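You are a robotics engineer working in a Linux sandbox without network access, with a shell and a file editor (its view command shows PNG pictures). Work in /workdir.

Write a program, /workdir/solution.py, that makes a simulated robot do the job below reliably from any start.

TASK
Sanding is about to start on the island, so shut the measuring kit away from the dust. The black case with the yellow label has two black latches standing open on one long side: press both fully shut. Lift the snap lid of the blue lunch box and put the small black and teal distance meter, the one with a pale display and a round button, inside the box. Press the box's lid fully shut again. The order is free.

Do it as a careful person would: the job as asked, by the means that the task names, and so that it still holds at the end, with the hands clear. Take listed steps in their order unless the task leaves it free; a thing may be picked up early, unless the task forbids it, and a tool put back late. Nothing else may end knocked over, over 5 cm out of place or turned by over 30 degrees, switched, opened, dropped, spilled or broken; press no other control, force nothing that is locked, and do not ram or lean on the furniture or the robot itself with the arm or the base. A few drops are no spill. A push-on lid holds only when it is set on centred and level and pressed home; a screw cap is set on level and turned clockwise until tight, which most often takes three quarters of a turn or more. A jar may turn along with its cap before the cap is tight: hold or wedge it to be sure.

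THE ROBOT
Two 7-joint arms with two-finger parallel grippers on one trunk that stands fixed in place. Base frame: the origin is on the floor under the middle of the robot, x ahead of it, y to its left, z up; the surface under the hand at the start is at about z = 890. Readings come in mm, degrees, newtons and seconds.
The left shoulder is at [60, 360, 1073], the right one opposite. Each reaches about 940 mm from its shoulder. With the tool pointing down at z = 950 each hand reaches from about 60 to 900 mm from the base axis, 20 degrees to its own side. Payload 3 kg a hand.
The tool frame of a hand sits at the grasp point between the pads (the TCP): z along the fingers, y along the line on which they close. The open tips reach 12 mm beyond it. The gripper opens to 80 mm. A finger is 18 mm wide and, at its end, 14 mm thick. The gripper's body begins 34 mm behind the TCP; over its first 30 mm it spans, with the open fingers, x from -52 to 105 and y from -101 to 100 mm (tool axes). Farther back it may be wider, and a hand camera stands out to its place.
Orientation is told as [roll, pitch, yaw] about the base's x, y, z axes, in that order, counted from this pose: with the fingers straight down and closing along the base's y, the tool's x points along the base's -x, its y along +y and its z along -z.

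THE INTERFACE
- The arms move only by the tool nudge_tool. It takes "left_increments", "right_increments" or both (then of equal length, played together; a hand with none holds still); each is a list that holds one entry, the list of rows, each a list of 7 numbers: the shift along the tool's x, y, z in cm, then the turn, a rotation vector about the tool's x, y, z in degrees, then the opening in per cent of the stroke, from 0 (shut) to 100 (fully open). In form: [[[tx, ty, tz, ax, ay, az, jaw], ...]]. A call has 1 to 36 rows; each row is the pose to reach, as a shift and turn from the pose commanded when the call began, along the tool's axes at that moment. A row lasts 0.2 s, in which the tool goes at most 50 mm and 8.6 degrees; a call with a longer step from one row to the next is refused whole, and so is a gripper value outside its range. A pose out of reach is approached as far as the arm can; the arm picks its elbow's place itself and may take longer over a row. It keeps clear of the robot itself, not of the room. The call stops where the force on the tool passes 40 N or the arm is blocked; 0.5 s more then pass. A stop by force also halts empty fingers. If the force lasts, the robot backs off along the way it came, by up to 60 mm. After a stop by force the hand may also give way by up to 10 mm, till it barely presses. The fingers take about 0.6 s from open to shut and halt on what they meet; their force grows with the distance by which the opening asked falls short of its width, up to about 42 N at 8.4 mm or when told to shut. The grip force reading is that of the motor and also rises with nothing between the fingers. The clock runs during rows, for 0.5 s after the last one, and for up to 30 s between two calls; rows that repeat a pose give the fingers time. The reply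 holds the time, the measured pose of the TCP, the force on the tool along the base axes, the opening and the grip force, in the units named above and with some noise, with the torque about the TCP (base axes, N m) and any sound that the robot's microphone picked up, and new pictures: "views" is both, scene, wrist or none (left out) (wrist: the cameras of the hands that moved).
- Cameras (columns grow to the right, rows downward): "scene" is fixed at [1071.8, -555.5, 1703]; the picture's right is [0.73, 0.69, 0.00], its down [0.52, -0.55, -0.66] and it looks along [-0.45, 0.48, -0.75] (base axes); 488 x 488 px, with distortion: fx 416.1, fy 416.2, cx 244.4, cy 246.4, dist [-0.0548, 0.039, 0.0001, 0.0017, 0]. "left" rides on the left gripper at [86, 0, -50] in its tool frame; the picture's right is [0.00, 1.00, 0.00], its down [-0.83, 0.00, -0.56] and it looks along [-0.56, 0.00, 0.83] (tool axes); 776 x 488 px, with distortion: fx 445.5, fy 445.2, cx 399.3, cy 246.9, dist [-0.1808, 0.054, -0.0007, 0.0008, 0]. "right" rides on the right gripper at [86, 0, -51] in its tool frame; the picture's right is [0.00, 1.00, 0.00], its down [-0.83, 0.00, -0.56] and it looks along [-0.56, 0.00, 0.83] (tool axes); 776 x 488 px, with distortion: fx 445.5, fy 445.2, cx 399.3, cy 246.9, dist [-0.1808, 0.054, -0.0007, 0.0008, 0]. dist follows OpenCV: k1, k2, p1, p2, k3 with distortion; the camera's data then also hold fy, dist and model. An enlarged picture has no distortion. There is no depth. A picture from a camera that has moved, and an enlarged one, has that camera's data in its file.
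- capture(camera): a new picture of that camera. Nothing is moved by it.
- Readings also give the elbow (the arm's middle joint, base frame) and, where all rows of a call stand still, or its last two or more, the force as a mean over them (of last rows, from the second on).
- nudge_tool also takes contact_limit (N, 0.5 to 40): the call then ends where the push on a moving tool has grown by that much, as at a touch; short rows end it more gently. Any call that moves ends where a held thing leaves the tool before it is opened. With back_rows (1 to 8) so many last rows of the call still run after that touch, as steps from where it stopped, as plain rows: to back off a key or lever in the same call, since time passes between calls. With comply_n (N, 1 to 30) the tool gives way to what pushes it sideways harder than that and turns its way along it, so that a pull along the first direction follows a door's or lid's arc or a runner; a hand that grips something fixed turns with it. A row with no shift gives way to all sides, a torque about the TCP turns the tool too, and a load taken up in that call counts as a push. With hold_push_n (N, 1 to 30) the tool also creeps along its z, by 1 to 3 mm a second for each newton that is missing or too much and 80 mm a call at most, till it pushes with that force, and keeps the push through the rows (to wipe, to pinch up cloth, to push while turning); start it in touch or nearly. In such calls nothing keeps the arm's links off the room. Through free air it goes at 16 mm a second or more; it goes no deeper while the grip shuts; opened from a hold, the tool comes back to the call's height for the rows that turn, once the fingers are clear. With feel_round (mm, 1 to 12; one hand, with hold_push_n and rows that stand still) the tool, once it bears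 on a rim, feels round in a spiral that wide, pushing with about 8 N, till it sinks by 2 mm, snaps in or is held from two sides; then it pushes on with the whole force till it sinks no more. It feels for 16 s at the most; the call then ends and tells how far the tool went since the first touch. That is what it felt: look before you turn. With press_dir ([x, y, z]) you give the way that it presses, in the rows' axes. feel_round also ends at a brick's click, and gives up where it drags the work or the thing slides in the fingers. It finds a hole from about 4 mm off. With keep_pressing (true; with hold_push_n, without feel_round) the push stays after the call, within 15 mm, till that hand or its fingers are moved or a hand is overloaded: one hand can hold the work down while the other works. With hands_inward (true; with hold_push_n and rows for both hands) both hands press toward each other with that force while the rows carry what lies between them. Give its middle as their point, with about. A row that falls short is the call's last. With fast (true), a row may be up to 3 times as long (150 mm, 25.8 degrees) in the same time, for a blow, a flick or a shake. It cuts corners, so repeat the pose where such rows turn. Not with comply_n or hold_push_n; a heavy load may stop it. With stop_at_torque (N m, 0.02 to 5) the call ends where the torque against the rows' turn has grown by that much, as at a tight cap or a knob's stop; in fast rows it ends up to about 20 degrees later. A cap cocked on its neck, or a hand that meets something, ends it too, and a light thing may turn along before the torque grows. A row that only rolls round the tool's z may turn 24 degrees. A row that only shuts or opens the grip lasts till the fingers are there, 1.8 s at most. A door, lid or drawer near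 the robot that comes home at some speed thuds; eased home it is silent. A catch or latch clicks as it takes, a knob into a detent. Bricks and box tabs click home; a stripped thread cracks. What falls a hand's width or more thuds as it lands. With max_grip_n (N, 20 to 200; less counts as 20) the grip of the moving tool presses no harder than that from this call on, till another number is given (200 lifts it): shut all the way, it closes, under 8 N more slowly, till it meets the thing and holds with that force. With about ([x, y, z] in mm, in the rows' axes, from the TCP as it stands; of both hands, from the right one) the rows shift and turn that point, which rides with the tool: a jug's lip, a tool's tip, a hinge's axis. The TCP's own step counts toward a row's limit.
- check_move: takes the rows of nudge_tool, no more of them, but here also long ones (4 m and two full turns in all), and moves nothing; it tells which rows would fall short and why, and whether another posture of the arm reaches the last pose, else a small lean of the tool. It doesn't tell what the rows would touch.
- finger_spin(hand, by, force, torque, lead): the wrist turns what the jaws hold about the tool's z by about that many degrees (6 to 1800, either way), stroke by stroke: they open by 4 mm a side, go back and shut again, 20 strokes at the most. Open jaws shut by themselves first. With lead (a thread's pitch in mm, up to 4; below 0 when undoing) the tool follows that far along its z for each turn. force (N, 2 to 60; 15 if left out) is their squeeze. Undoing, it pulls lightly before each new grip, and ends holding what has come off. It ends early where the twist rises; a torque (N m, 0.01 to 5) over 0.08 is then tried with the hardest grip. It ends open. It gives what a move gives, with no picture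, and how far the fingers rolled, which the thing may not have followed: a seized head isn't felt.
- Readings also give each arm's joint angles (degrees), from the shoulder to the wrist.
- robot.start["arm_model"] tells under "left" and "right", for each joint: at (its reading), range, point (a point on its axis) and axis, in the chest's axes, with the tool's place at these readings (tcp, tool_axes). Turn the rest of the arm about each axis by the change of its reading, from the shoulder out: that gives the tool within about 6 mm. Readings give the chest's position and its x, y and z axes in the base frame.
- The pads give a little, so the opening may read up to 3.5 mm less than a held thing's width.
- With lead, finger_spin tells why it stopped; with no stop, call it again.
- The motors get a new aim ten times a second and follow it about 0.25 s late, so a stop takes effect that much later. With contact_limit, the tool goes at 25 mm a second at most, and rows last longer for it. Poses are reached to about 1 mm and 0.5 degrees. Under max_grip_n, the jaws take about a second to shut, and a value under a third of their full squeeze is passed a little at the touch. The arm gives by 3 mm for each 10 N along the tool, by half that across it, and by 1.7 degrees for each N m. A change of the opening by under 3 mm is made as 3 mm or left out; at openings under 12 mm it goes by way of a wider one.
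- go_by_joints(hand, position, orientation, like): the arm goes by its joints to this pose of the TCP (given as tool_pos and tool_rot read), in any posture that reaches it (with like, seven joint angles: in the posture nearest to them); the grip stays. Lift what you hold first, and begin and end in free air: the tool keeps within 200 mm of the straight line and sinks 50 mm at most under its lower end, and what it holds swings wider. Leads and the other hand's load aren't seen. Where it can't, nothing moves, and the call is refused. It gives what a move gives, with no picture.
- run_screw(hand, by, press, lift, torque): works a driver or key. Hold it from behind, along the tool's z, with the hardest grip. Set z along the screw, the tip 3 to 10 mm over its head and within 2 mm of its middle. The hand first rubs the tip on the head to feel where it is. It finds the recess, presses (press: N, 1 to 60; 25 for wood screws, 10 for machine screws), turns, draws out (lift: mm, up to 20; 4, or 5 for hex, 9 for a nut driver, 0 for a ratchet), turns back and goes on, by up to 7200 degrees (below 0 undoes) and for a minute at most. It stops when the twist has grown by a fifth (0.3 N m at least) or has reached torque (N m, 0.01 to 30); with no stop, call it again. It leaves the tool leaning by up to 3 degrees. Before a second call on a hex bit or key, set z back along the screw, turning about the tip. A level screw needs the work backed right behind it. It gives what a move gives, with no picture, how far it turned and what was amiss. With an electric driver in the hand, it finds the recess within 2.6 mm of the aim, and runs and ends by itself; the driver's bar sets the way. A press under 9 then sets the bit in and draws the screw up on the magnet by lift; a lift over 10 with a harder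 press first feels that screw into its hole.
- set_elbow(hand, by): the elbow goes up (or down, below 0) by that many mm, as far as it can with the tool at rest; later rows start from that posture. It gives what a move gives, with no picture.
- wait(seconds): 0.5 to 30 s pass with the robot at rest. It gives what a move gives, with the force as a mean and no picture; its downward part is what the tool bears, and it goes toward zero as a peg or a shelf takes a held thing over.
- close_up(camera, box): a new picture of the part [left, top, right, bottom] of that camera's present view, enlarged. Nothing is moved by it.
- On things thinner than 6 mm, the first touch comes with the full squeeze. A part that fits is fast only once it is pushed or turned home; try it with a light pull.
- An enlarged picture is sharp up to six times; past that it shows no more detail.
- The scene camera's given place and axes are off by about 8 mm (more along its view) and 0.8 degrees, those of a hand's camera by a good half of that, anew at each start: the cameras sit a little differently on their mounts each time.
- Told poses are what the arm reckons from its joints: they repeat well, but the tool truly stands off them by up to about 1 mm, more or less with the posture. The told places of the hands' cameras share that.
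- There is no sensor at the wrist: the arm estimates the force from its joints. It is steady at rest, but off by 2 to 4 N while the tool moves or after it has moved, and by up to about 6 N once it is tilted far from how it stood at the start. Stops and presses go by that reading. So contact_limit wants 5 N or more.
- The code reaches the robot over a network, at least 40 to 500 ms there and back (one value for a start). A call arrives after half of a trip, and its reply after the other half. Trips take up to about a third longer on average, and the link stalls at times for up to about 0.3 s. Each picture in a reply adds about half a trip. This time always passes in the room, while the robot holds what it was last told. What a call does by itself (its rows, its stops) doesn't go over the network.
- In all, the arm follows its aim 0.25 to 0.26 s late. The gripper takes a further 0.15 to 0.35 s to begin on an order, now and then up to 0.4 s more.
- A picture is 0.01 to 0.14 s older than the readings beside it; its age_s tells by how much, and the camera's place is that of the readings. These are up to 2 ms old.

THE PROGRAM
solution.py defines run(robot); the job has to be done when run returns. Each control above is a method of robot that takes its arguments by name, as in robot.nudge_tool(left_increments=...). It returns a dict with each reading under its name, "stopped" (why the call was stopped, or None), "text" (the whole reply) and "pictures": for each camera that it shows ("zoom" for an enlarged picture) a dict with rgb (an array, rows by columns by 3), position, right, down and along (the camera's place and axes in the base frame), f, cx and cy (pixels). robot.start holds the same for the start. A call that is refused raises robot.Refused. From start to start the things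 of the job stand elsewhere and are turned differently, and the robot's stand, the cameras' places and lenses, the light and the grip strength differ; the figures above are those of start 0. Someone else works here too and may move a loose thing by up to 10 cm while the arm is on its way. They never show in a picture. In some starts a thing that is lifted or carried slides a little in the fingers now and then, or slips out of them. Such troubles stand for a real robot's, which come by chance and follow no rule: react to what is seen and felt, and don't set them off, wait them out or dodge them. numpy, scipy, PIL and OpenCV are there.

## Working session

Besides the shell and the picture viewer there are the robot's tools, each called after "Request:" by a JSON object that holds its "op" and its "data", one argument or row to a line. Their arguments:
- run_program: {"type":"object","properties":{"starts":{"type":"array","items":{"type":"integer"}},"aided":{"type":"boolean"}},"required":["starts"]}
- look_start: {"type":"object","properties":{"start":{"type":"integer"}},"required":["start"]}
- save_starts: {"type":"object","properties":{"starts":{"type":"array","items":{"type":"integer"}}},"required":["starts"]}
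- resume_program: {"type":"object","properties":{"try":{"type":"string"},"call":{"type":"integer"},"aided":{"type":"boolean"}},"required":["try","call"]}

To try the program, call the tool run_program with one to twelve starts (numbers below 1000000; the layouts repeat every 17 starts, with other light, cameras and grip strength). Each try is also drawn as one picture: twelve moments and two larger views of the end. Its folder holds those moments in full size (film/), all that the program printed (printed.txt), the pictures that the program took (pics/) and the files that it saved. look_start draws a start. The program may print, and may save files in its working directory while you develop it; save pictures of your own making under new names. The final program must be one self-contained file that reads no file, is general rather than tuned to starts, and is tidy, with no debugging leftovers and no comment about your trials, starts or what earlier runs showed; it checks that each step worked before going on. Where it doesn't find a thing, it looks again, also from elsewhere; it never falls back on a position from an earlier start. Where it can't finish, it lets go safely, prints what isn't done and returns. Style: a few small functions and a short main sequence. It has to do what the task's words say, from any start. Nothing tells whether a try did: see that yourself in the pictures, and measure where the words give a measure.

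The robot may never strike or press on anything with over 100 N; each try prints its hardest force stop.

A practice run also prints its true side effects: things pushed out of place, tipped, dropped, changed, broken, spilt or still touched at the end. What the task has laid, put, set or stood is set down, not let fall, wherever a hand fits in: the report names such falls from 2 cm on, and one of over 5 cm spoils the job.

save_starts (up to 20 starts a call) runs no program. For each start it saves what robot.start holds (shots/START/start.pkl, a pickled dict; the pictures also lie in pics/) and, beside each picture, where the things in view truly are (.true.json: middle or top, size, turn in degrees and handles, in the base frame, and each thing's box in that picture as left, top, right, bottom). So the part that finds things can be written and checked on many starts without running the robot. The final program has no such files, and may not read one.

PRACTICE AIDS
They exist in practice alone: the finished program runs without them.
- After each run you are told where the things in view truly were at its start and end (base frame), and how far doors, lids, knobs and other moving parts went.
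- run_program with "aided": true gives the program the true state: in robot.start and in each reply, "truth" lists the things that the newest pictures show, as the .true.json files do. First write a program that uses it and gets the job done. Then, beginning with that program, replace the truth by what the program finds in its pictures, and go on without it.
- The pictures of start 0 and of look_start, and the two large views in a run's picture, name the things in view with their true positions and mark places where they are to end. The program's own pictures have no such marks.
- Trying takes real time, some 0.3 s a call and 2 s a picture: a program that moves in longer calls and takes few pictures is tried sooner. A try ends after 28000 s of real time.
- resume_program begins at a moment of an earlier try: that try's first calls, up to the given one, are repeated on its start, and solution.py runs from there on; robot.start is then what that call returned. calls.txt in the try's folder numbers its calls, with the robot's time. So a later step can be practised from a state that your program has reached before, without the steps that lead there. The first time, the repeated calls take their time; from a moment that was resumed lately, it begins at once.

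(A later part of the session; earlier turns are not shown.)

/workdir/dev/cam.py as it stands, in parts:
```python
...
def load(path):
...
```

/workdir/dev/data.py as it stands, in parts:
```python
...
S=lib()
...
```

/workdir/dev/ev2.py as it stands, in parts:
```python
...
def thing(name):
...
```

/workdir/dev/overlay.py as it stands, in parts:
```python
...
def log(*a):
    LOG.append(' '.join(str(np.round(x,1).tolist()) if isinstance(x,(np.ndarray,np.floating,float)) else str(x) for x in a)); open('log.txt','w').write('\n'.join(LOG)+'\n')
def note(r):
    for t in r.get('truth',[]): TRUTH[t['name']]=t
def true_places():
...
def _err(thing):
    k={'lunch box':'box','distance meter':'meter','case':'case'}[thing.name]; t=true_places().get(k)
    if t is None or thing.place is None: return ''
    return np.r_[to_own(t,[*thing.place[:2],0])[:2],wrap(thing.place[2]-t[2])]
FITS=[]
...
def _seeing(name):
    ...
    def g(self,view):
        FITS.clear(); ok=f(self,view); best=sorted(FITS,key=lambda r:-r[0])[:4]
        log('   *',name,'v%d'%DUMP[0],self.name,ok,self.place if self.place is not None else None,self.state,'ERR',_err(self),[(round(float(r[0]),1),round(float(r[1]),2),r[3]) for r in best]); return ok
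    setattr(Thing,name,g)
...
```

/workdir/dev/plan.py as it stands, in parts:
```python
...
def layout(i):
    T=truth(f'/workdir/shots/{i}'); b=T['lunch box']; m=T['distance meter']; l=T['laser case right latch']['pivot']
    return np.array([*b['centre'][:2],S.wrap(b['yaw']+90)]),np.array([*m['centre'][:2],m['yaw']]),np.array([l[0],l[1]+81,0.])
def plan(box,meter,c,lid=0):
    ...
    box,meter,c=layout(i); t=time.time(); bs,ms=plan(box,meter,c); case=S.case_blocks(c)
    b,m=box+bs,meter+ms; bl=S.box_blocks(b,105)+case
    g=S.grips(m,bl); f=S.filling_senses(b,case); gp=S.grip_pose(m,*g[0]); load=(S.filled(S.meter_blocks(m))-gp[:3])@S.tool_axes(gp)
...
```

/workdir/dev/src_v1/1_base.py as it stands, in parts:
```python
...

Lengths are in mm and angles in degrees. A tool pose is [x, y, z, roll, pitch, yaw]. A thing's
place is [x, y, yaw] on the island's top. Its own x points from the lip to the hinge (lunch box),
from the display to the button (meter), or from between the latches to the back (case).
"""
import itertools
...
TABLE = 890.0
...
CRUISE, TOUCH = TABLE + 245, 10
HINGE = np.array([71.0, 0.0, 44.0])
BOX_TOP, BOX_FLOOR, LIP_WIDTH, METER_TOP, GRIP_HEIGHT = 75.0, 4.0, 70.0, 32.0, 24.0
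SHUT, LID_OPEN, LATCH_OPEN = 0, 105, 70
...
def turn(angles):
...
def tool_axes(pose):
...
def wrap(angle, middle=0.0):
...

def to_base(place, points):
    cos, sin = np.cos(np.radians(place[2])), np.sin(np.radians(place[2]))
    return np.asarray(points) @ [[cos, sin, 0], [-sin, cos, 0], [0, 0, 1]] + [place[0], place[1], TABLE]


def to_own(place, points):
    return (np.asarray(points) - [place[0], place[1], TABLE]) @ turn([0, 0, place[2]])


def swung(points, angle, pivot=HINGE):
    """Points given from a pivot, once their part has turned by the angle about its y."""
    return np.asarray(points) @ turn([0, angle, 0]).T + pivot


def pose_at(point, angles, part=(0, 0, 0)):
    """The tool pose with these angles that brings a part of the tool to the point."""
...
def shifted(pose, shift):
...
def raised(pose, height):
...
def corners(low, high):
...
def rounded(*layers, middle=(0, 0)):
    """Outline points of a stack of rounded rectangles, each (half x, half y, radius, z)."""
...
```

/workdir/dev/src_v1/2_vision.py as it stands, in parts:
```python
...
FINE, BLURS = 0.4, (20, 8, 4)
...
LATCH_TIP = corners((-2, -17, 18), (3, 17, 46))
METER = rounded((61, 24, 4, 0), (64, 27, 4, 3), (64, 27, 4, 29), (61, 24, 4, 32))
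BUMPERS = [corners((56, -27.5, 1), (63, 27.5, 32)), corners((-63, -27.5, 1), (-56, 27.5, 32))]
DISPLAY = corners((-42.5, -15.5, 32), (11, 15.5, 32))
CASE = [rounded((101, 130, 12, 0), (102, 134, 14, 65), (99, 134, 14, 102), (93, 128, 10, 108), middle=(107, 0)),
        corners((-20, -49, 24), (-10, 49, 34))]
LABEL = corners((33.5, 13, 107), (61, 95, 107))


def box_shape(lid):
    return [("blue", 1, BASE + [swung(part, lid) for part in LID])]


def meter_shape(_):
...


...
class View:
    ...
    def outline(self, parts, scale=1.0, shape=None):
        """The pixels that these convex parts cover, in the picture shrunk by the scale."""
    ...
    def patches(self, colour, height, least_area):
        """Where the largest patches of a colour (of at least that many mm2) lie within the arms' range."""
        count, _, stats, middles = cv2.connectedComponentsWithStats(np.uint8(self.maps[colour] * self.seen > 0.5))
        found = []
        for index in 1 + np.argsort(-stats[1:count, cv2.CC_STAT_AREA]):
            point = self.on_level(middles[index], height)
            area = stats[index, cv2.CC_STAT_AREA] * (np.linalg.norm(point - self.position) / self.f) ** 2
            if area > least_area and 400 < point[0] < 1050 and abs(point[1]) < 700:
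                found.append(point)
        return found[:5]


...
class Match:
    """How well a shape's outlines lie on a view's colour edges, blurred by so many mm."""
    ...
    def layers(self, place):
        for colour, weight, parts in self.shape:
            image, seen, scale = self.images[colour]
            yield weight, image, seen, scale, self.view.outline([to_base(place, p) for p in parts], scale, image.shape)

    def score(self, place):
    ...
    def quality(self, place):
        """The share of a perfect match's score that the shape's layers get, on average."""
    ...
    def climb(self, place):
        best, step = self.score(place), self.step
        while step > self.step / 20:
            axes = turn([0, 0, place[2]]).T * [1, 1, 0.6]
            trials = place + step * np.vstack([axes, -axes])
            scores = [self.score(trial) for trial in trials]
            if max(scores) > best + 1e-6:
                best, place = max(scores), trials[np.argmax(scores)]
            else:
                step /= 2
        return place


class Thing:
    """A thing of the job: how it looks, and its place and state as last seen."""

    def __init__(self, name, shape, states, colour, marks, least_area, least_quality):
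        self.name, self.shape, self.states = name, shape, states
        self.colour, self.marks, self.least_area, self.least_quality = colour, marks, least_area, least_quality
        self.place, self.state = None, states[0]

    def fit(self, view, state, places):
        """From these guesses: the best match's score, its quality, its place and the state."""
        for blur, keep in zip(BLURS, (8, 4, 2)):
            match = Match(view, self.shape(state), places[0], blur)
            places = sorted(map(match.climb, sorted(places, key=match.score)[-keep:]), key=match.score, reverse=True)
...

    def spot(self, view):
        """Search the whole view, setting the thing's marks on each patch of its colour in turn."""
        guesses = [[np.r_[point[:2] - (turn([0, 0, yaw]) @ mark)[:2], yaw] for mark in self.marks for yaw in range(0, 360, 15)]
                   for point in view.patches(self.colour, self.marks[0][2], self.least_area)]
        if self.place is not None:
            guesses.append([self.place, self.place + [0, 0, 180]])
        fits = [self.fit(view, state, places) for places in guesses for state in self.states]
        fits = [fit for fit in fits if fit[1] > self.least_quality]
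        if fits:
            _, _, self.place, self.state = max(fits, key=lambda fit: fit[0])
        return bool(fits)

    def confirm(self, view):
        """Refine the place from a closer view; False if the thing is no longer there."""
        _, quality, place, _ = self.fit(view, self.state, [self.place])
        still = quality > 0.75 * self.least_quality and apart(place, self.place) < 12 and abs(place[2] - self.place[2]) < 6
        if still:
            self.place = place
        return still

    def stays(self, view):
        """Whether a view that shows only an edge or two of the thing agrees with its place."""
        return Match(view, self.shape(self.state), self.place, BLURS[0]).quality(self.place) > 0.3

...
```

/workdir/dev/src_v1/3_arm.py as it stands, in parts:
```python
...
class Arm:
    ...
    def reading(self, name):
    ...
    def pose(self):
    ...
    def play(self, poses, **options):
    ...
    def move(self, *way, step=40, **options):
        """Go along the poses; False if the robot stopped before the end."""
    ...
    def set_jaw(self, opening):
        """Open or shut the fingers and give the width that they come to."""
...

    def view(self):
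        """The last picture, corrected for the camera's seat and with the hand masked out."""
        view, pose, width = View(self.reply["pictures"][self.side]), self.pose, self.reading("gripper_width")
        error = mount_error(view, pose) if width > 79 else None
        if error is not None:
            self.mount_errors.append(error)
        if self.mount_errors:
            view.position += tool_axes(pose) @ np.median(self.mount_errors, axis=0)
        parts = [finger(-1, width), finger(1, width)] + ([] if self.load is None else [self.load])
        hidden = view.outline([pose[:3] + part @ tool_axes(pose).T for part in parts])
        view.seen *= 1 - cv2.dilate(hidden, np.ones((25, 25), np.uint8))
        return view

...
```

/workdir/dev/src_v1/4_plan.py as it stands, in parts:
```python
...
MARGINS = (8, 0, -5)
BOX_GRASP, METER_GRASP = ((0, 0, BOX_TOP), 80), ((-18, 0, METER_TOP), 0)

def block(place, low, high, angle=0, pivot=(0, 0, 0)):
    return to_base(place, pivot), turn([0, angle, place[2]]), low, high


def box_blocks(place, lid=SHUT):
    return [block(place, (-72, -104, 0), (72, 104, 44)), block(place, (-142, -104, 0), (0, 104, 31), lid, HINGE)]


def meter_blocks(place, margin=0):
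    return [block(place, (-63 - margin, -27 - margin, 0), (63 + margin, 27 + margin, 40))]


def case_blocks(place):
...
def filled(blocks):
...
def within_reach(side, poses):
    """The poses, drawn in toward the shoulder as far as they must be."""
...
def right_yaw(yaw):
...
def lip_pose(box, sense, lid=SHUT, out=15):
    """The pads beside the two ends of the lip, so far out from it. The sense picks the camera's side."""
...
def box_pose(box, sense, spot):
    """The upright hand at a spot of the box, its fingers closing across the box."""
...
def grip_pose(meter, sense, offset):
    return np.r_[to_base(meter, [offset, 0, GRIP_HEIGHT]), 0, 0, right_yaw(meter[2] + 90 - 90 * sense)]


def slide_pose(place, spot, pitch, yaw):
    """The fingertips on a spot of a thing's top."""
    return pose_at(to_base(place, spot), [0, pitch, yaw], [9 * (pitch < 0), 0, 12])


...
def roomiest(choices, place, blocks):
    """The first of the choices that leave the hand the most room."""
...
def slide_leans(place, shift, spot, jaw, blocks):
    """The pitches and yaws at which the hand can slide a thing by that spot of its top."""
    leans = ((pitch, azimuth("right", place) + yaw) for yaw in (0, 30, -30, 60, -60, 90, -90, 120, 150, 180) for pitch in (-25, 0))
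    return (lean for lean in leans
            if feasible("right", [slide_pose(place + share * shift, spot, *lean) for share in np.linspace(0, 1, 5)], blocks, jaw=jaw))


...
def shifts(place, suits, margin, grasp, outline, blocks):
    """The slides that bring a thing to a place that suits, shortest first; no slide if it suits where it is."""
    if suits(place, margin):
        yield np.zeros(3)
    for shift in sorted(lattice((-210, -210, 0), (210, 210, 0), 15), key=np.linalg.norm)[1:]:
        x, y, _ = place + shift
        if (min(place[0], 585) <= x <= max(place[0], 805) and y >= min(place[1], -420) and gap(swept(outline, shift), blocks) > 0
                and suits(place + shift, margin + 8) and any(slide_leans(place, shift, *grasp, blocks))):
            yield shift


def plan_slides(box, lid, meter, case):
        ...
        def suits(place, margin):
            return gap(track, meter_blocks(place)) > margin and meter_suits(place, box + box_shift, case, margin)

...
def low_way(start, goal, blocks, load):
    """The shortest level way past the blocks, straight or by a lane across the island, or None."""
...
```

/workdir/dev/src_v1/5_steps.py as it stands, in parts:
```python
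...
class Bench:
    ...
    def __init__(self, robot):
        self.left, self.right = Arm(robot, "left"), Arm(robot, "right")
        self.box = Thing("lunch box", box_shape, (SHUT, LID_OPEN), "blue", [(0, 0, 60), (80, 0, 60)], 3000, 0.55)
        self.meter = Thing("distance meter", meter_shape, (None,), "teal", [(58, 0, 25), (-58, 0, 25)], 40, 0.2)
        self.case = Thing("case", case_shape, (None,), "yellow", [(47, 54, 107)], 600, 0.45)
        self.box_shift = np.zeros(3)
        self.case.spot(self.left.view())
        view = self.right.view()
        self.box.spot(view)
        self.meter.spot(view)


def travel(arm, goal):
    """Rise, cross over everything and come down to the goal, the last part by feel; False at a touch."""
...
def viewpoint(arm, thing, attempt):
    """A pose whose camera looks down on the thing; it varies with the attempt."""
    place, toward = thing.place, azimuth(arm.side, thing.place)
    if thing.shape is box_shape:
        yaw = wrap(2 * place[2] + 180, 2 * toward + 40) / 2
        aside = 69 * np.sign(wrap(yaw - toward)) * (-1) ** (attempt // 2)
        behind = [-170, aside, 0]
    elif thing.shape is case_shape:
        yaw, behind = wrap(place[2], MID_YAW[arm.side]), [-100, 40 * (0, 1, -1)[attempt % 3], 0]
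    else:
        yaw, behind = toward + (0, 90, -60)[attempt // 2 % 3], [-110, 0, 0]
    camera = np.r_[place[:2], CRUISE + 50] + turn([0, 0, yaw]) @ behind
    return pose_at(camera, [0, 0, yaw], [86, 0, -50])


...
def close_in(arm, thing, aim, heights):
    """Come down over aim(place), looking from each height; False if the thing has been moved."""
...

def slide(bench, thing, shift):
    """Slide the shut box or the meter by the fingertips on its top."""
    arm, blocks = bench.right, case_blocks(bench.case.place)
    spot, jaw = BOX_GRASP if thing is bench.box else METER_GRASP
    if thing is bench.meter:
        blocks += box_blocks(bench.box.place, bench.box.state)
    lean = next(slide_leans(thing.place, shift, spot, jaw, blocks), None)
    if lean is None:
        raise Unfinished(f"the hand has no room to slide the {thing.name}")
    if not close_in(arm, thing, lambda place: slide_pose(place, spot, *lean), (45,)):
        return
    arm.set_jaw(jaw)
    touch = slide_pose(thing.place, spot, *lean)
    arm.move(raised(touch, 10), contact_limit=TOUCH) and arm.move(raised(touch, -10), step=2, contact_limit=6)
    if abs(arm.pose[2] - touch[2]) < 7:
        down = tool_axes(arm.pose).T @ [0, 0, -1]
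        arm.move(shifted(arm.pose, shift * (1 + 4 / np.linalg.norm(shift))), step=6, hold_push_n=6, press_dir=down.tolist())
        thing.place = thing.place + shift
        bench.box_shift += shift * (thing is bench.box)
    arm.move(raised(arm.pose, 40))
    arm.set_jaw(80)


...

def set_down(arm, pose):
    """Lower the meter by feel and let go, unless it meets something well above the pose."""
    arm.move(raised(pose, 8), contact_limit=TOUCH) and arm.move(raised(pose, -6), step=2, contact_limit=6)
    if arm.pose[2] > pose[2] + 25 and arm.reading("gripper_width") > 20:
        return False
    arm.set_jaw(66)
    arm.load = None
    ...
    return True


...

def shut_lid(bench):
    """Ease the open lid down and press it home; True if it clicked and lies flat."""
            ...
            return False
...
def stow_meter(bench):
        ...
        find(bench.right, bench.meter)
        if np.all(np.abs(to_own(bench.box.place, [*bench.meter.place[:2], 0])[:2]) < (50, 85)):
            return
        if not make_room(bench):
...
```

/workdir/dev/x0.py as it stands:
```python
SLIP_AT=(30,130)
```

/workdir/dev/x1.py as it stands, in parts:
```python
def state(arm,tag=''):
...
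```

```bash
cd /workdir && grep -A8 ">> put_meter_in" runs/023_start28/log.txt | grep -o "aim \[[^]]*\]\|'meter': \[[^]]*\]" | head -6 | tr '\n' ' '; python - <<'E'
def sub(f,a,b,n=1):
    s=open(f).read(); assert s.count(a)==n,(f,a,s.count(a)); open(f,'w').write(s.replace(a,b))
B,V,A,P,T=['src/'+n for n in('1_base.py','2_vision.py','3_arm.py','4_plan.py','5_steps.py')]
sub(B,'''Lengths are in mm and angles in degrees. A tool pose is [x, y, z, roll, pitch, yaw]. A thing's
place is [x, y, yaw] on the island's top. Its own x points from the lip to the hinge (lunch box),
from the display to the button (meter), or from between the latches to the back (case).
''','''Lengths are in mm and angles in degrees. The tool's pose and a thing's place are both
[x, y, z, roll, pitch, yaw]. A thing's own x points from the lip to the hinge (lunch box), from the
display to the button (meter), or from between the latches to the back (case).
''')
sub(B,'BOX_TOP, BOX_FLOOR, LIP_WIDTH, METER_TOP, GRIP_HEIGHT = 75.0, 4.0, 70.0, 32.0, 24.0','BOX_TOP, BOX_FLOOR, LIP_WIDTH, METER_TOP, GRIP_HEIGHT = 75.0, 4.0, 70.0, 16.0, 24.0')
s=open(B).read(); a=s.index('def to_base'); b=s.index('def swung')
open(B,'w').write(s[:a]+'''def to_base(place, points):
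    return np.asarray(points) @ turn(place[3:]).T + place[:3]


def to_own(place, points):
    return (np.asarray(points) - place[:3]) @ turn(place[3:])


'''+s[b:])
sub(V,'''METER = rounded((61, 24, 4, 0), (64, 27, 4, 3), (64, 27, 4, 29), (61, 24, 4, 32))
BUMPERS = [corners((56, -27.5, 1), (63, 27.5, 32)), corners((-63, -27.5, 1), (-56, 27.5, 32))]
DISPLAY = corners((-42.5, -15.5, 32), (11, 15.5, 32))
''','''METER = rounded((61, 24, 4, -16), (64, 27, 4, -13), (64, 27, 4, 13), (61, 24, 4, 16))
BUMPERS = [corners((56, -27.5, -15), (63, 27.5, 16)), corners((-63, -27.5, -15), (-56, 27.5, 16))]
DISPLAY = corners((-42.5, -15.5, 16), (11, 15.5, 16))
''')
sub(V,'''LABEL = corners((33.5, 13, 107), (61, 95, 107))
''','''LABEL = corners((33.5, 13, 107), (61, 95, 107))

# The ways in which a meter that has fallen can lie: display showing, height, roll, pitch.
FALLEN = ([(True, 16, 0, 0), (True, 60, 0, 0), (False, 27, 90, 0), (False, 18, 180, 0)]
          + [(True, height, side * roll, side * pitch) for height, roll, pitch in ((32, 45, 0), (40, 0, 23), (50, 0, 35))
             for side in (1, -1)])
''')
sub(V,'''def meter_shape(_):
    return [("black", 1, [METER]), ("black", -1.5, [DISPLAY]), ("teal", 1, BUMPERS)]
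''','''def meter_shape(face_up):
    return [("black", 1, [METER]), ("teal", 1, BUMPERS)] + [("black", -1.5, [DISPLAY])] * face_up
''')
sub(V,'''        for colour, weight, parts in self.shape:
            image, seen, scale = self.images[colour]
            yield weight, image, seen, scale, self.view.outline([to_base(place, p) for p in parts], scale, image.shape)
''','''        axes = turn(place[3:]).T
        for colour, weight, parts in self.shape:
            image, seen, scale = self.images[colour]
            mask = self.view.outline([part @ axes + place[:3] for part in parts], scale, image.shape)
            yield weight, image, seen, scale, mask
''')
sub(V,'''            axes = turn([0, 0, place[2]]).T * [1, 1, 0.6]
            trials = place + step * np.vstack([axes, -axes])
''','''            moves = np.zeros((3, 6))
            moves[:2, :3], moves[2, 5] = turn([0, 0, place[5]]).T[:2], 0.6
            trials = place + step * np.vstack([moves, -moves])
''')
s=open(V).read(); a=s.index('class Thing'); b=s.index('    def confirm')
open(V,'w').write(s[:a]+'''class Thing:
    """A thing of the job: how it looks, how it may lie, and its place and state as last seen."""

    def __init__(self, name, shape, stances, colour, marks, least_area, least_quality):
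        self.name, self.shape, self.stances = name, shape, stances
        self.colour, self.marks, self.least_area, self.least_quality = colour, marks, least_area, least_quality
        self.place = self.state = None

    def fit(self, view, state, places):
        """From these guesses: the best match's score, its quality, its place and the state."""
        for blur, keep in zip(BLURS, (8, 4, 2)):
            match = Match(view, self.shape(state), places[0], blur)
            places = sorted(map(match.climb, sorted(places, key=match.score)[-keep:]), key=match.score, reverse=True)
        return match.score(places[0]), match.quality(places[0]), places[0], state

    def guesses(self, view):
        """Groups of (x, y, yaw): the thing's marks set on each patch of its colour, and its last place."""
        groups = [[(*(point - turn([0, 0, yaw]) @ mark)[:2], yaw) for mark in self.marks for yaw in range(0, 360, 15)]
                  for point in view.patches(self.colour, self.marks[0][2], self.least_area)]
        return groups if self.place is None else groups + [[(*self.place[:2], self.place[5] + yaw) for yaw in (0, 180)]]

    def spot(self, view):
        """Search the whole view for the thing; False if it isn't there."""
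        fits = [self.fit(view, state, [np.array([x, y, TABLE + height, roll, pitch, yaw]) for x, y, yaw in group])
                for group in self.guesses(view) for state, height, roll, pitch in self.stances]
        fits = [fit for fit in fits if fit[1] > self.least_quality]
        if fits:
            _, _, self.place, self.state = max(fits, key=lambda fit: fit[0])
        return bool(fits)

'''+s[b:])
sub(V,'abs(place[2] - self.place[2]) < 6','abs(place[5] - self.place[5]) < 6')
sub(V,'400 < point[0] < 1050 and abs(point[1]) < 700','400 < point[0] < 1000 and abs(point[1]) < 600')
sub(P,'''    return to_base(place, pivot), turn([0, angle, place[2]]), low, high
''','''    return to_base(place, pivot), turn(place[3:]) @ turn([0, angle, 0]), low, high
''')
sub(P,'''    return [block(place, (-72, -104, 0), (72, 104, 44)), block(place, (-142, -104, 0), (0, 104, 31), lid, HINGE)]
''','''    walls = [((-72, -104, 0), (-60, 104, 44)), ((60, -104, 0), (72, 104, 44)),
             ((-72, -104, 0), (72, -96, 44)), ((-72, 96, 0), (72, 104, 44))]
    base = [((-72, -104, 0), (72, 104, 44))] if lid == SHUT else walls
    return [block(place, *part) for part in base] + [block(place, (-142, -104, 0), (0, 104, 31), lid, HINGE)]
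''')
sub(P,'(-63 - margin, -27 - margin, 0), (63 + margin, 27 + margin, 40)','(-63 - margin, -27 - margin, -16), (63 + margin, 27 + margin, 24)')
sub(P,'box[2]','box[5]',4)
sub(P,'lip_pose(np.r_[to_base(box, [3 - lid / 16, 0, 0])[:2], box[5]], sense, lid, 0)','lip_pose(np.r_[to_base(box, [3 - lid / 16, 0, 0]), box[3:]], sense, lid, 0)')
sub(P,'''    return np.r_[to_base(meter, [offset, 0, GRIP_HEIGHT]), 0, 0, right_yaw(meter[2] + 90 - 90 * sense)]
''','''    angles = [0, sense * meter[4], right_yaw(meter[5] + 90 - 90 * sense)]
    return pose_at(to_base(meter, [offset, 0, 0]), angles, [0, 0, GRIP_HEIGHT - METER_TOP])
''')
sub(P,'''    """The fingertips on a spot of a thing's top."""
    return pose_at(to_base(place, spot), [0, pitch, yaw], [9 * (pitch < 0), 0, 12])
''','''    """The fingertips on a spot of a thing's top, given by how far along and how high above its middle."""
    return pose_at(to_base(place, [spot[0], 0, 0]) + [0, 0, spot[1]], [0, pitch, yaw], [9 * (pitch < 0), 0, 12])
''')
sub(P,'((0, 0, BOX_TOP), 80), ((-18, 0, METER_TOP), 0)','((0, BOX_TOP), 80), ((-18, METER_TOP), 0)')
sub(P,'case[2]','case[5]')
sub(P,'slide_pose(place + share * shift, spot, *lean)','slide_pose(shifted(place, share * shift), spot, *lean)')
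sub(P,'''        x, y, _ = place + shift
''','''        x, y, _ = place[:3] + shift
''')
sub(P,'suits(place + shift, margin + 8)','suits(shifted(place, shift), margin + 8)')
sub(P,'box + box_shift','shifted(box, box_shift)')
sub(T,'box_shape, (SHUT, LID_OPEN),','box_shape, [(SHUT, 0, 0, 0), (LID_OPEN, 0, 0, 0)],')
sub(T,'meter_shape, (None,),','meter_shape, FALLEN[:1],')
sub(T,'case_shape, (None,),','case_shape, [(None, 0, 0, 0)],')
sub(T,'2 * place[2] + 180','2 * place[5] + 180'); sub(T,'wrap(place[2], MID','wrap(place[5], MID')
sub(T,'''    arm.move(raised(touch, 10), contact_limit=TOUCH) and arm.move(raised(touch, -10), step=2, contact_limit=6)
    if abs(arm.pose[2] - touch[2]) < 7:
''','''    feel_down(arm, touch)
    if -7 < arm.pose[2] - touch[2] < 20:
''')
sub(T,'thing.place = thing.place + shift','thing.place = shifted(thing.place, shift)')
sub(T,'''def slide(bench''','''def feel_down(arm, pose, force=6):
    """Go straight down to a little below the pose, or till the hand or its load touches something."""
    if arm.move(raised(pose, 8), contact_limit=TOUCH):
        arm.move(raised(pose, -10), step=2, contact_limit=force)


def slide(bench''')
s=open(T).read(); a=s.index('def set_down'); b=s.index('def shut_lid')
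open(T,'w').write(s[:a]+'''def let_go(arm):
    """Open the fingers a little, so that they fit in the box, and rise clear of the meter."""
    arm.set_jaw(66)
    arm.load = None
    arm.move(within_reach(arm.side, raised(arm.pose, 45)), step=10)


def carry(bench, goal):
    """Take the meter to the goal, low over the island where there is a way; False if it stops short."""
    arm = bench.right
    blocks = box_blocks(bench.box.place, LID_OPEN) + case_blocks(bench.case.place)
    lifted = within_reach("right", np.r_[arm.pose[:2], goal[2], 0, 0, arm.pose[5]])
    way = low_way(lifted, goal, blocks, arm.load)
    return travel(arm, goal) if way is None else arm.move(lifted, *way, step=20)


def put_meter_in(bench):
    """Grip the meter and lay it in the open box; where it can't be lowered there, take it back."""
    arm, box, meter, case = bench.right, bench.box, bench.meter, case_blocks(bench.case.place)
    sense, offset = roomiest(grips, meter.place, box_blocks(box.place, LID_OPEN) + case)
    facing = roomiest(filling_senses, box.place, case)
    if not close_in(arm, meter, lambda place: grip_pose(place, sense, offset), (100, 38)):
        return
    grip = grip_pose(meter.place, sense, offset)
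    if not arm.move(raised(grip, 30), grip, contact_limit=TOUCH) or arm.set_jaw(0) < 25:
        arm.set_jaw(80)
        return
    arm.load = (filled(meter_blocks(meter.place)) - grip[:3]) @ tool_axes(grip)
    hang, aside = arm.load[:, 2].max(), facing * sense * offset / 2
    laid = box_pose(box.place, facing, [-6, aside, hang + BOX_FLOOR])
    if carry(bench, box_pose(box.place, facing, [-25, aside, hang + 58])) and arm.move(raised(laid, 48)):
        feel_down(arm, laid)
    if arm.holds() and arm.pose[2] > laid[2] + 25 and carry(bench, np.r_[grip[:2], TABLE + hang + 58, 0, 0, grip[5]]):
        feel_down(arm, grip)
    if not arm.holds() or abs(arm.pose[2] - laid[2]) > 6:
        meter.stances = FALLEN
    meter.place = np.r_[arm.pose[:2], meter.place[2:5], arm.pose[5] + 90 - 90 * sense]
    let_go(arm)
    arm.set_jaw(80)


'''+s[b:])
sub(A,'''    def view(self):''','''    def holds(self):
        return self.load is not None and self.reading("gripper_width") > 20

    def view(self):''')
sub(T,'''        if np.all(np.abs(to_own(bench.box.place, [*bench.meter.place[:2], 0])[:2]) < (50, 85)):
''','''        if bench.box.state == LID_OPEN and np.all(np.abs(to_own(bench.box.place, to_base(bench.meter.place, METER))) < (74, 110, 68)):
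''')
# dev files
O='dev/overlay.py'
sub(O,"return np.r_[to_own(t,[*thing.place[:2],0])[:2],wrap(thing.place[2]-t[2])]","return np.r_[to_own(P6(t),thing.place[:3])[:2],wrap(thing.place[5]-t[2])]")
sub(O,"def note(r):","def P6(t,z=0): return np.array([t[0],t[1],TABLE+z,0,0,t[2]])\ndef note(r):")
sub(O,"[(round(float(r[0]),1),round(float(r[1]),2),r[3]) for r in best]","[(round(float(r[0]),1),round(float(r[1]),2),r[3],*([np.int32(r[2][2:5]-[TABLE,0,0]).tolist()] if len(self.stances)>2 else [])) for r in best]")
sub('dev/plan.py',"return np.array([*b['centre'][:2],S.wrap(b['yaw']+90)]),np.array([*m['centre'][:2],m['yaw']]),np.array([l[0],l[1]+81,0.])","return P6([*b['centre'][:2],S.wrap(b['yaw']+90)]),P6([*m['centre'][:2],m['yaw']],16),P6([l[0],l[1]+81,0.])")
sub('dev/plan.py',"b,m=box+bs,meter+ms","b,m=S.shifted(box,bs),S.shifted(meter,ms)")
open('dev/data.py','a').write('def P6(t,z=0): return np.array([t[0],t[1],S.TABLE+z,0,0,t[2]],float)\n')
E
cat > dev/slip.py <<'E'

# ======== emulated slips: the fingers open at a random spot near the rim, several times a run
import random
_carry=carry; SLIPPED=[]
def carry(bench,goal):
    if len(SLIPPED)>=SLIPS: return _carry(bench,goal)
    arm=bench.right; play=arm.play
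    def drop(poses,**kw):
        own=np.abs(to_own(bench.box.place,poses[:,:3])); d=np.maximum(own[:,0]-67,own[:,1]-103); want=random.SystemRandom().uniform(*SLIP_AT)
        ok=(d<want)&(poses[:,2]>goal[2]-1); k=int(np.argmax(ok)) if ok.any() else len(d)-1
        play(poses[:k+1]); SLIPPED.append(1)
        arm.jaw=72; play(arm.pose[None]); play(np.array([arm.pose]*4),views='both'); arm.jaw=0
        arm.reply['stopped']='slip'; arm.reply['right_gripper_width']=0.0; note(arm.reply); t=true_places()
        log('>> DROP',round(want),'rel',np.round(to_own(P6(t['box']),[*t['meter'][:2],t['meter_z']])).tolist(),'yaw',round(wrap(t['meter'][2]-t['box'][2])),'tilt',t['meter_tilt'],'lid',t['lid'])
    arm.play=drop
    try: return _carry(bench,goal)
    finally: del arm.play
def shut_latches(bench): pass
E
echo "SLIP_AT=(-10,45); SLIPS=3" > dev/x0.py
dev/build.sh dev/overlay.py dev/x0.py dev/slip.py; cd dev; python plan.py | tr '\n' ';' | sed 's/latch \[\[0\], \[0\]\]//g; s/\[0\. 0\.\]/-/g'
```

```text
aim [665.7, -288.8, 1062.4, 0.0, 0.0, 13.6] aim [665.7, -288.8, 1014.0, 0.0, 0.0, 13.6] aim [665.9, -288.8, 1014.0, 0.2, 0.0, 13.8] 'meter': [696.0, -282.0, -167.0] aim [665.4, -289.1, 952.0, 0.0, 0.0, 13.5] aim [665.0, -288.6, 951.5, 0.2, 0.1, 13.3] 971 solution.pyTraceback (most recent call last):
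  File "<stdin>", line 101, in <module>
  File "<stdin>", line 2, in sub
AssertionError: ('src/4_plan.py', 'box[2]', 5)
Traceback (most recent call last):
  File "/workdir/dev/plan.py", line 12, in <module>
    box,meter,c=layout(i); t=time.time(); bs,ms=plan(box,meter,c); case=S.case_blocks(c)
                                                ~~~~^^^^^^^^^^^^^
  File "/workdir/dev/plan.py", line 8, in plan
    p=S.plan_slides(box,lid,meter,S.case_blocks(c))
                                  ~~~~~~~~~~~~~^^^
  File "src", line 411, in case_blocks
  File "src", line 396, in block
  File "src", line 46, in to_base
  File "src", line 34, in turn
  File "scipy/spatial/transform/_rotation.pyx", line 1428, in scipy.spatial.transform._rotation.Rotation.from_euler
  File "scipy/spatial/transform/_rotation.pyx", line 541, in scipy.spatial.transform._rotation._format_angles
ValueError: Expected `angles` to be at most 2-dimensional with width equal to number of axes specified, got (0,) for shape
```

Request:
{"op": "run_program", "data": {
  "starts": [0,1,7,12,14],
  "aided": true
}}

```text
start 0: the program crashed; ended at 0 s after 0 calls; force stops 0; side effects: none; picture: runs/024_start0/film.png
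truly, at the start (base frame, mm): laser case left latch middle [723.0, 221.0, 942.0], turned to 70.0 degrees (shut 0.0, open 70.0); laser case right latch middle [723.0, 59.0, 942.0], turned to 70.0 degrees (shut 0.0, open 70.0); lunch box lid middle [770.0, -325.0, 957.0], turned to -0.0 degrees (shut 0.0, open 105.0); distance meter middle [685.0, -104.0, 906.0], turned 66.0 degrees; lunch box middle [773.0, -325.0, 911.0], turned -88.0 degrees; laser case lid middle [850.0, 140.0, 986.0], turned to -0.0 degrees (shut 0.0, open 105.0); laser case middle [836.0, 140.0, 922.0], turned -90.0 degrees
truly, at the end (base frame, mm): laser case left latch middle [723.0, 221.0, 942.0], turned to 70.0 degrees (shut 0.0, open 70.0); laser case right latch middle [723.0, 59.0, 942.0], turned to 70.0 degrees (shut 0.0, open 70.0); lunch box lid middle [770.0, -325.0, 957.0], turned to -0.0 degrees (shut 0.0, open 105.0); distance meter middle [685.0, -104.0, 906.0], turned 66.0 degrees; lunch box middle [773.0, -325.0, 911.0], turned -88.0 degrees; laser case lid middle [850.0, 140.0, 986.0], turned to -0.0 degrees (shut 0.0, open 105.0); laser case middle [836.0, 140.0, 922.0], turned -90.0 degrees
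truly, parts that move: laser case left latch turns from 0 (shut) to 70 (open) degrees: 70 at the start, 70 to 70 on the way, 70 at the end; laser case right latch turns from 0 (shut) to 70 (open) degrees: 70 at the start, 70 to 70 on the way, 70 at the end; lunch box lid turns from 0 (shut) to 105 (open) degrees: -0 at the start, -0 to -0 on the way, -0 at the end; laser case lid turns from 0 (shut) to 105 (open) degrees: -0 at the start, -0 to -0 on the way, -0 at the end
Traceback (most recent call last):
  File "solution.py", line 877, in run
    bench = Bench(robot)
  File "solution.py", line 621, in __init__
    self.case.spot(self.left.view())
    ~~~~~~~~~~~~~~^^^^^^^^^^^^^^^^^^
  File "solution.py", line 931, in g
    FITS.clear(); ok=f(self,view); best=sorted(FITS,key=lambda r:-r[0])[:4]
                     ~^^^^^^^^^^^
  File "solution.py", line 305, in spot
    for group in self.guesses(view) for state, height, roll, pitch in self.stances]
                                        ^^^^^^^^^^^^^^^^^^^^^^^^^^
TypeError: cannot unpack non-iterable NoneType object

start 1: the program crashed; ended at 0 s after 0 calls; force stops 0; side effects: none; picture: runs/024_start1/film.png
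truly, at the start (base frame, mm): laser case left latch middle [673.0, 221.0, 942.0], turned to 70.0 degrees (shut 0.0, open 70.0); laser case right latch middle [673.0, 59.0, 942.0], turned to 70.0 degrees (shut 0.0, open 70.0); lunch box lid middle [699.0, -318.0, 957.0], turned to -0.0 degrees (shut 0.0, open 105.0); distance meter middle [623.0, -119.0, 906.0], turned 110.0 degrees; lunch box middle [699.0, -320.0, 911.0], turned 170.0 degrees; distance meter measure button middle [613.0, -91.0, 926.0], slid to -0.0 (shut 0.0, open 4.0); laser case lid middle [800.0, 140.0, 986.0], turned to -0.0 degrees (shut 0.0, open 105.0); laser case middle [786.0, 140.0, 922.0], turned -90.0 degrees
truly, at the end (base frame, mm): laser case left latch middle [673.0, 221.0, 942.0], turned to 70.0 degrees (shut 0.0, open 70.0); laser case right latch middle [673.0, 59.0, 942.0], turned to 70.0 degrees (shut 0.0, open 70.0); lunch box lid middle [699.0, -318.0, 957.0], turned to -0.0 degrees (shut 0.0, open 105.0); distance meter middle [623.0, -119.0, 906.0], turned 110.0 degrees; lunch box middle [699.0, -320.0, 911.0], turned 170.0 degrees; distance meter measure button middle [613.0, -91.0, 926.0], slid to -0.0 (shut 0.0, open 4.0); laser case lid middle [800.0, 140.0, 986.0], turned to -0.0 degrees (shut 0.0, open 105.0); laser case middle [786.0, 140.0, 922.0], turned -90.0 degrees
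truly, parts that move: laser case left latch turns from 0 (shut) to 70 (open) degrees: 70 at the start, 70 to 70 on the way, 70 at the end; laser case right latch turns from 0 (shut) to 70 (open) degrees: 70 at the start, 70 to 70 on the way, 70 at the end; lunch box lid turns from 0 (shut) to 105 (open) degrees: -0 at the start, -0 to -0 on the way, -0 at the end; distance meter measure button slides from 0 (shut) to 4 (open) mm: -0 at the start, -0 to -0 on the way, -0 at the end; laser case lid turns from 0 (shut) to 105 (open) degrees: -0 at the start, -0 to -0 on the way, -0 at the end
Traceback (most recent call last):
  File "solution.py", line 877, in run
    bench = Bench(robot)
  File "solution.py", line 621, in __init__
    self.case.spot(self.left.view())
    ~~~~~~~~~~~~~~^^^^^^^^^^^^^^^^^^
  File "solution.py", line 931, in g
    FITS.clear(); ok=f(self,view); best=sorted(FITS,key=lambda r:-r[0])[:4]
                     ~^^^^^^^^^^^
  File "solution.py", line 305, in spot
    for group in self.guesses(view) for state, height, roll, pitch in self.stances]
                                        ^^^^^^^^^^^^^^^^^^^^^^^^^^
TypeError: cannot unpack non-iterable NoneType object

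start 7: the program crashed; ended at 0 s after 0 calls; force stops 0; side effects: none; picture: runs/024_start7/film.png
truly, at the start (base frame, mm): laser case left latch middle [673.0, 221.0, 942.0], turned to 70.0 degrees (shut 0.0, open 70.0); laser case right latch middle [673.0, 59.0, 942.0], turned to 70.0 degrees (shut 0.0, open 70.0); lunch box lid middle [763.0, -289.0, 957.0], turned to -0.0 degrees (shut 0.0, open 105.0); distance meter middle [562.0, -178.0, 906.0], turned 60.0 degrees; lunch box middle [765.0, -287.0, 911.0], turned -37.0 degrees; distance meter measure button middle [577.0, -152.0, 926.0], slid to -0.0 (shut 0.0, open 4.0); laser case lid middle [800.0, 140.0, 986.0], turned to -0.0 degrees (shut 0.0, open 105.0)
truly, at the end (base frame, mm): laser case left latch middle [673.0, 221.0, 942.0], turned to 70.0 degrees (shut 0.0, open 70.0); laser case right latch middle [673.0, 59.0, 942.0], turned to 70.0 degrees (shut 0.0, open 70.0); lunch box lid middle [763.0, -289.0, 957.0], turned to -0.0 degrees (shut 0.0, open 105.0); distance meter middle [562.0, -178.0, 906.0], turned 60.0 degrees; lunch box middle [765.0, -287.0, 911.0], turned -37.0 degrees; distance meter measure button middle [577.0, -152.0, 926.0], slid to -0.0 (shut 0.0, open 4.0); laser case lid middle [800.0, 140.0, 986.0], turned to -0.0 degrees (shut 0.0, open 105.0)
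truly, parts that move: laser case left latch turns from 0 (shut) to 70 (open) degrees: 70 at the start, 70 to 70 on the way, 70 at the end; laser case right latch turns from 0 (shut) to 70 (open) degrees: 70 at the start, 70 to 70 on the way, 70 at the end; lunch box lid turns from 0 (shut) to 105 (open) degrees: -0 at the start, -0 to -0 on the way, -0 at the end; distance meter measure button slides from 0 (shut) to 4 (open) mm: -0 at the start, -0 to -0 on the way, -0 at the end; laser case lid turns from 0 (shut) to 105 (open) degrees: -0 at the start, -0 to -0 on the way, -0 at the end
Traceback (most recent call last):
  File "solution.py", line 877, in run
    bench = Bench(robot)
  File "solution.py", line 621, in __init__
    self.case.spot(self.left.view())
    ~~~~~~~~~~~~~~^^^^^^^^^^^^^^^^^^
  File "solution.py", line 931, in g
    FITS.clear(); ok=f(self,view); best=sorted(FITS,key=lambda r:-r[0])[:4]
                     ~^^^^^^^^^^^
  File "solution.py", line 305, in spot
    for group in self.guesses(view) for state, height, roll, pitch in self.stances]
                                        ^^^^^^^^^^^^^^^^^^^^^^^^^^
TypeError: cannot unpack non-iterable NoneType object

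start 12: the program crashed; ended at 0 s after 0 calls; force stops 0; side effects: none; picture: runs/024_start12/film.png
truly, at the start (base frame, mm): laser case left latch middle [673.0, 221.0, 942.0], turned to 70.0 degrees (shut 0.0, open 70.0); laser case right latch middle [673.0, 59.0, 942.0], turned to 70.0 degrees (shut 0.0, open 70.0); lunch box lid middle [754.0, -284.0, 957.0], turned to -0.0 degrees (shut 0.0, open 105.0); distance meter middle [560.0, -74.0, 906.0], turned -96.0 degrees; lunch box middle [756.0, -286.0, 911.0], turned -142.0 degrees; laser case lid middle [800.0, 140.0, 986.0], turned to -0.0 degrees (shut 0.0, open 105.0); laser case middle [786.0, 140.0, 922.0], turned -90.0 degrees; distance meter measure button middle [557.0, -104.0, 926.0], slid to -0.0 (shut 0.0, open 4.0)
truly, at the end (base frame, mm): laser case left latch middle [673.0, 221.0, 942.0], turned to 70.0 degrees (shut 0.0, open 70.0); laser case right latch middle [673.0, 59.0, 942.0], turned to 70.0 degrees (shut 0.0, open 70.0); lunch box lid middle [754.0, -284.0, 957.0], turned to -0.0 degrees (shut 0.0, open 105.0); distance meter middle [560.0, -74.0, 906.0], turned -96.0 degrees; lunch box middle [756.0, -286.0, 911.0], turned -142.0 degrees; laser case lid middle [800.0, 140.0, 986.0], turned to -0.0 degrees (shut 0.0, open 105.0); laser case middle [786.0, 140.0, 922.0], turned -90.0 degrees; distance meter measure button middle [557.0, -104.0, 926.0], slid to -0.0 (shut 0.0, open 4.0)
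truly, parts that move: laser case left latch turns from 0 (shut) to 70 (open) degrees: 70 at the start, 70 to 70 on the way, 70 at the end; laser case right latch turns from 0 (shut) to 70 (open) degrees: 70 at the start, 70 to 70 on the way, 70 at the end; lunch box lid turns from 0 (shut) to 105 (open) degrees: -0 at the start, -0 to -0 on the way, -0 at the end; laser case lid turns from 0 (shut) to 105 (open) degrees: -0 at the start, -0 to -0 on the way, -0 at the end; distance meter measure button slides from 0 (shut) to 4 (open) mm: -0 at the start, -0 to -0 on the way, -0 at the end
Traceback (most recent call last):
  File "solution.py", line 877, in run
    bench = Bench(robot)
  File "solution.py", line 621, in __init__
    self.case.spot(self.left.view())
    ~~~~~~~~~~~~~~^^^^^^^^^^^^^^^^^^
  File "solution.py", line 931, in g
    FITS.clear(); ok=f(self,view); best=sorted(FITS,key=lambda r:-r[0])[:4]
                     ~^^^^^^^^^^^
  File "solution.py", line 305, in spot
    for group in self.guesses(view) for state, height, roll, pitch in self.stances]
                                        ^^^^^^^^^^^^^^^^^^^^^^^^^^
TypeError: cannot unpack non-iterable NoneType object

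start 14: the program crashed; ended at 0 s after 0 calls; force stops 0; side effects: none; picture: runs/024_start14/film.png
truly, at the start (base frame, mm): laser case left latch middle [673.0, 221.0, 942.0], turned to 70.0 degrees (shut 0.0, open 70.0); laser case right latch middle [673.0, 59.0, 942.0], turned to 70.0 degrees (shut 0.0, open 70.0); lunch box lid middle [788.0, -394.0, 957.0], turned to -0.0 degrees (shut 0.0, open 105.0); distance meter middle [758.0, -112.0, 906.0], turned 52.0 degrees; lunch box middle [788.0, -391.0, 911.0], turned -5.0 degrees; laser case lid middle [800.0, 140.0, 986.0], turned to -0.0 degrees (shut 0.0, open 105.0); laser case middle [786.0, 140.0, 922.0], turned -90.0 degrees; distance meter measure button middle [776.0, -88.0, 926.0], slid to -0.0 (shut 0.0, open 4.0)
truly, at the end (base frame, mm): laser case left latch middle [673.0, 221.0, 942.0], turned to 70.0 degrees (shut 0.0, open 70.0); laser case right latch middle [673.0, 59.0, 942.0], turned to 70.0 degrees (shut 0.0, open 70.0); lunch box lid middle [788.0, -394.0, 957.0], turned to -0.0 degrees (shut 0.0, open 105.0); distance meter middle [758.0, -112.0, 906.0], turned 52.0 degrees; lunch box middle [788.0, -391.0, 911.0], turned -5.0 degrees; laser case lid middle [800.0, 140.0, 986.0], turned to -0.0 degrees (shut 0.0, open 105.0); laser case middle [786.0, 140.0, 922.0], turned -90.0 degrees; distance meter measure button middle [776.0, -88.0, 926.0], slid to -0.0 (shut 0.0, open 4.0)
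truly, parts that move: laser case left latch turns from 0 (shut) to 70 (open) degrees: 70 at the start, 70 to 70 on the way, 70 at the end; laser case right latch turns from 0 (shut) to 70 (open) degrees: 70 at the start, 70 to 70 on the way, 70 at the end; lunch box lid turns from 0 (shut) to 105 (open) degrees: -0 at the start, -0 to -0 on the way, -0 at the end; laser case lid turns from 0 (shut) to 105 (open) degrees: -0 at the start, -0 to -0 on the way, -0 at the end; distance meter measure button slides from 0 (shut) to 4 (open) mm: -0 at the start, -0 to -0 on the way, -0 at the end
Traceback (most recent call last):
  File "solution.py", line 877, in run
    bench = Bench(robot)
  File "solution.py", line 621, in __init__
    self.case.spot(self.left.view())
    ~~~~~~~~~~~~~~^^^^^^^^^^^^^^^^^^
  File "solution.py", line 931, in g
    FITS.clear(); ok=f(self,view); best=sorted(FITS,key=lambda r:-r[0])[:4]
                     ~^^^^^^^^^^^
  File "solution.py", line 305, in spot
    for group in self.guesses(view) for state, height, roll, pitch in self.stances]
                                        ^^^^^^^^^^^^^^^^^^^^^^^^^^
TypeError: cannot unpack non-iterable NoneType object
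```

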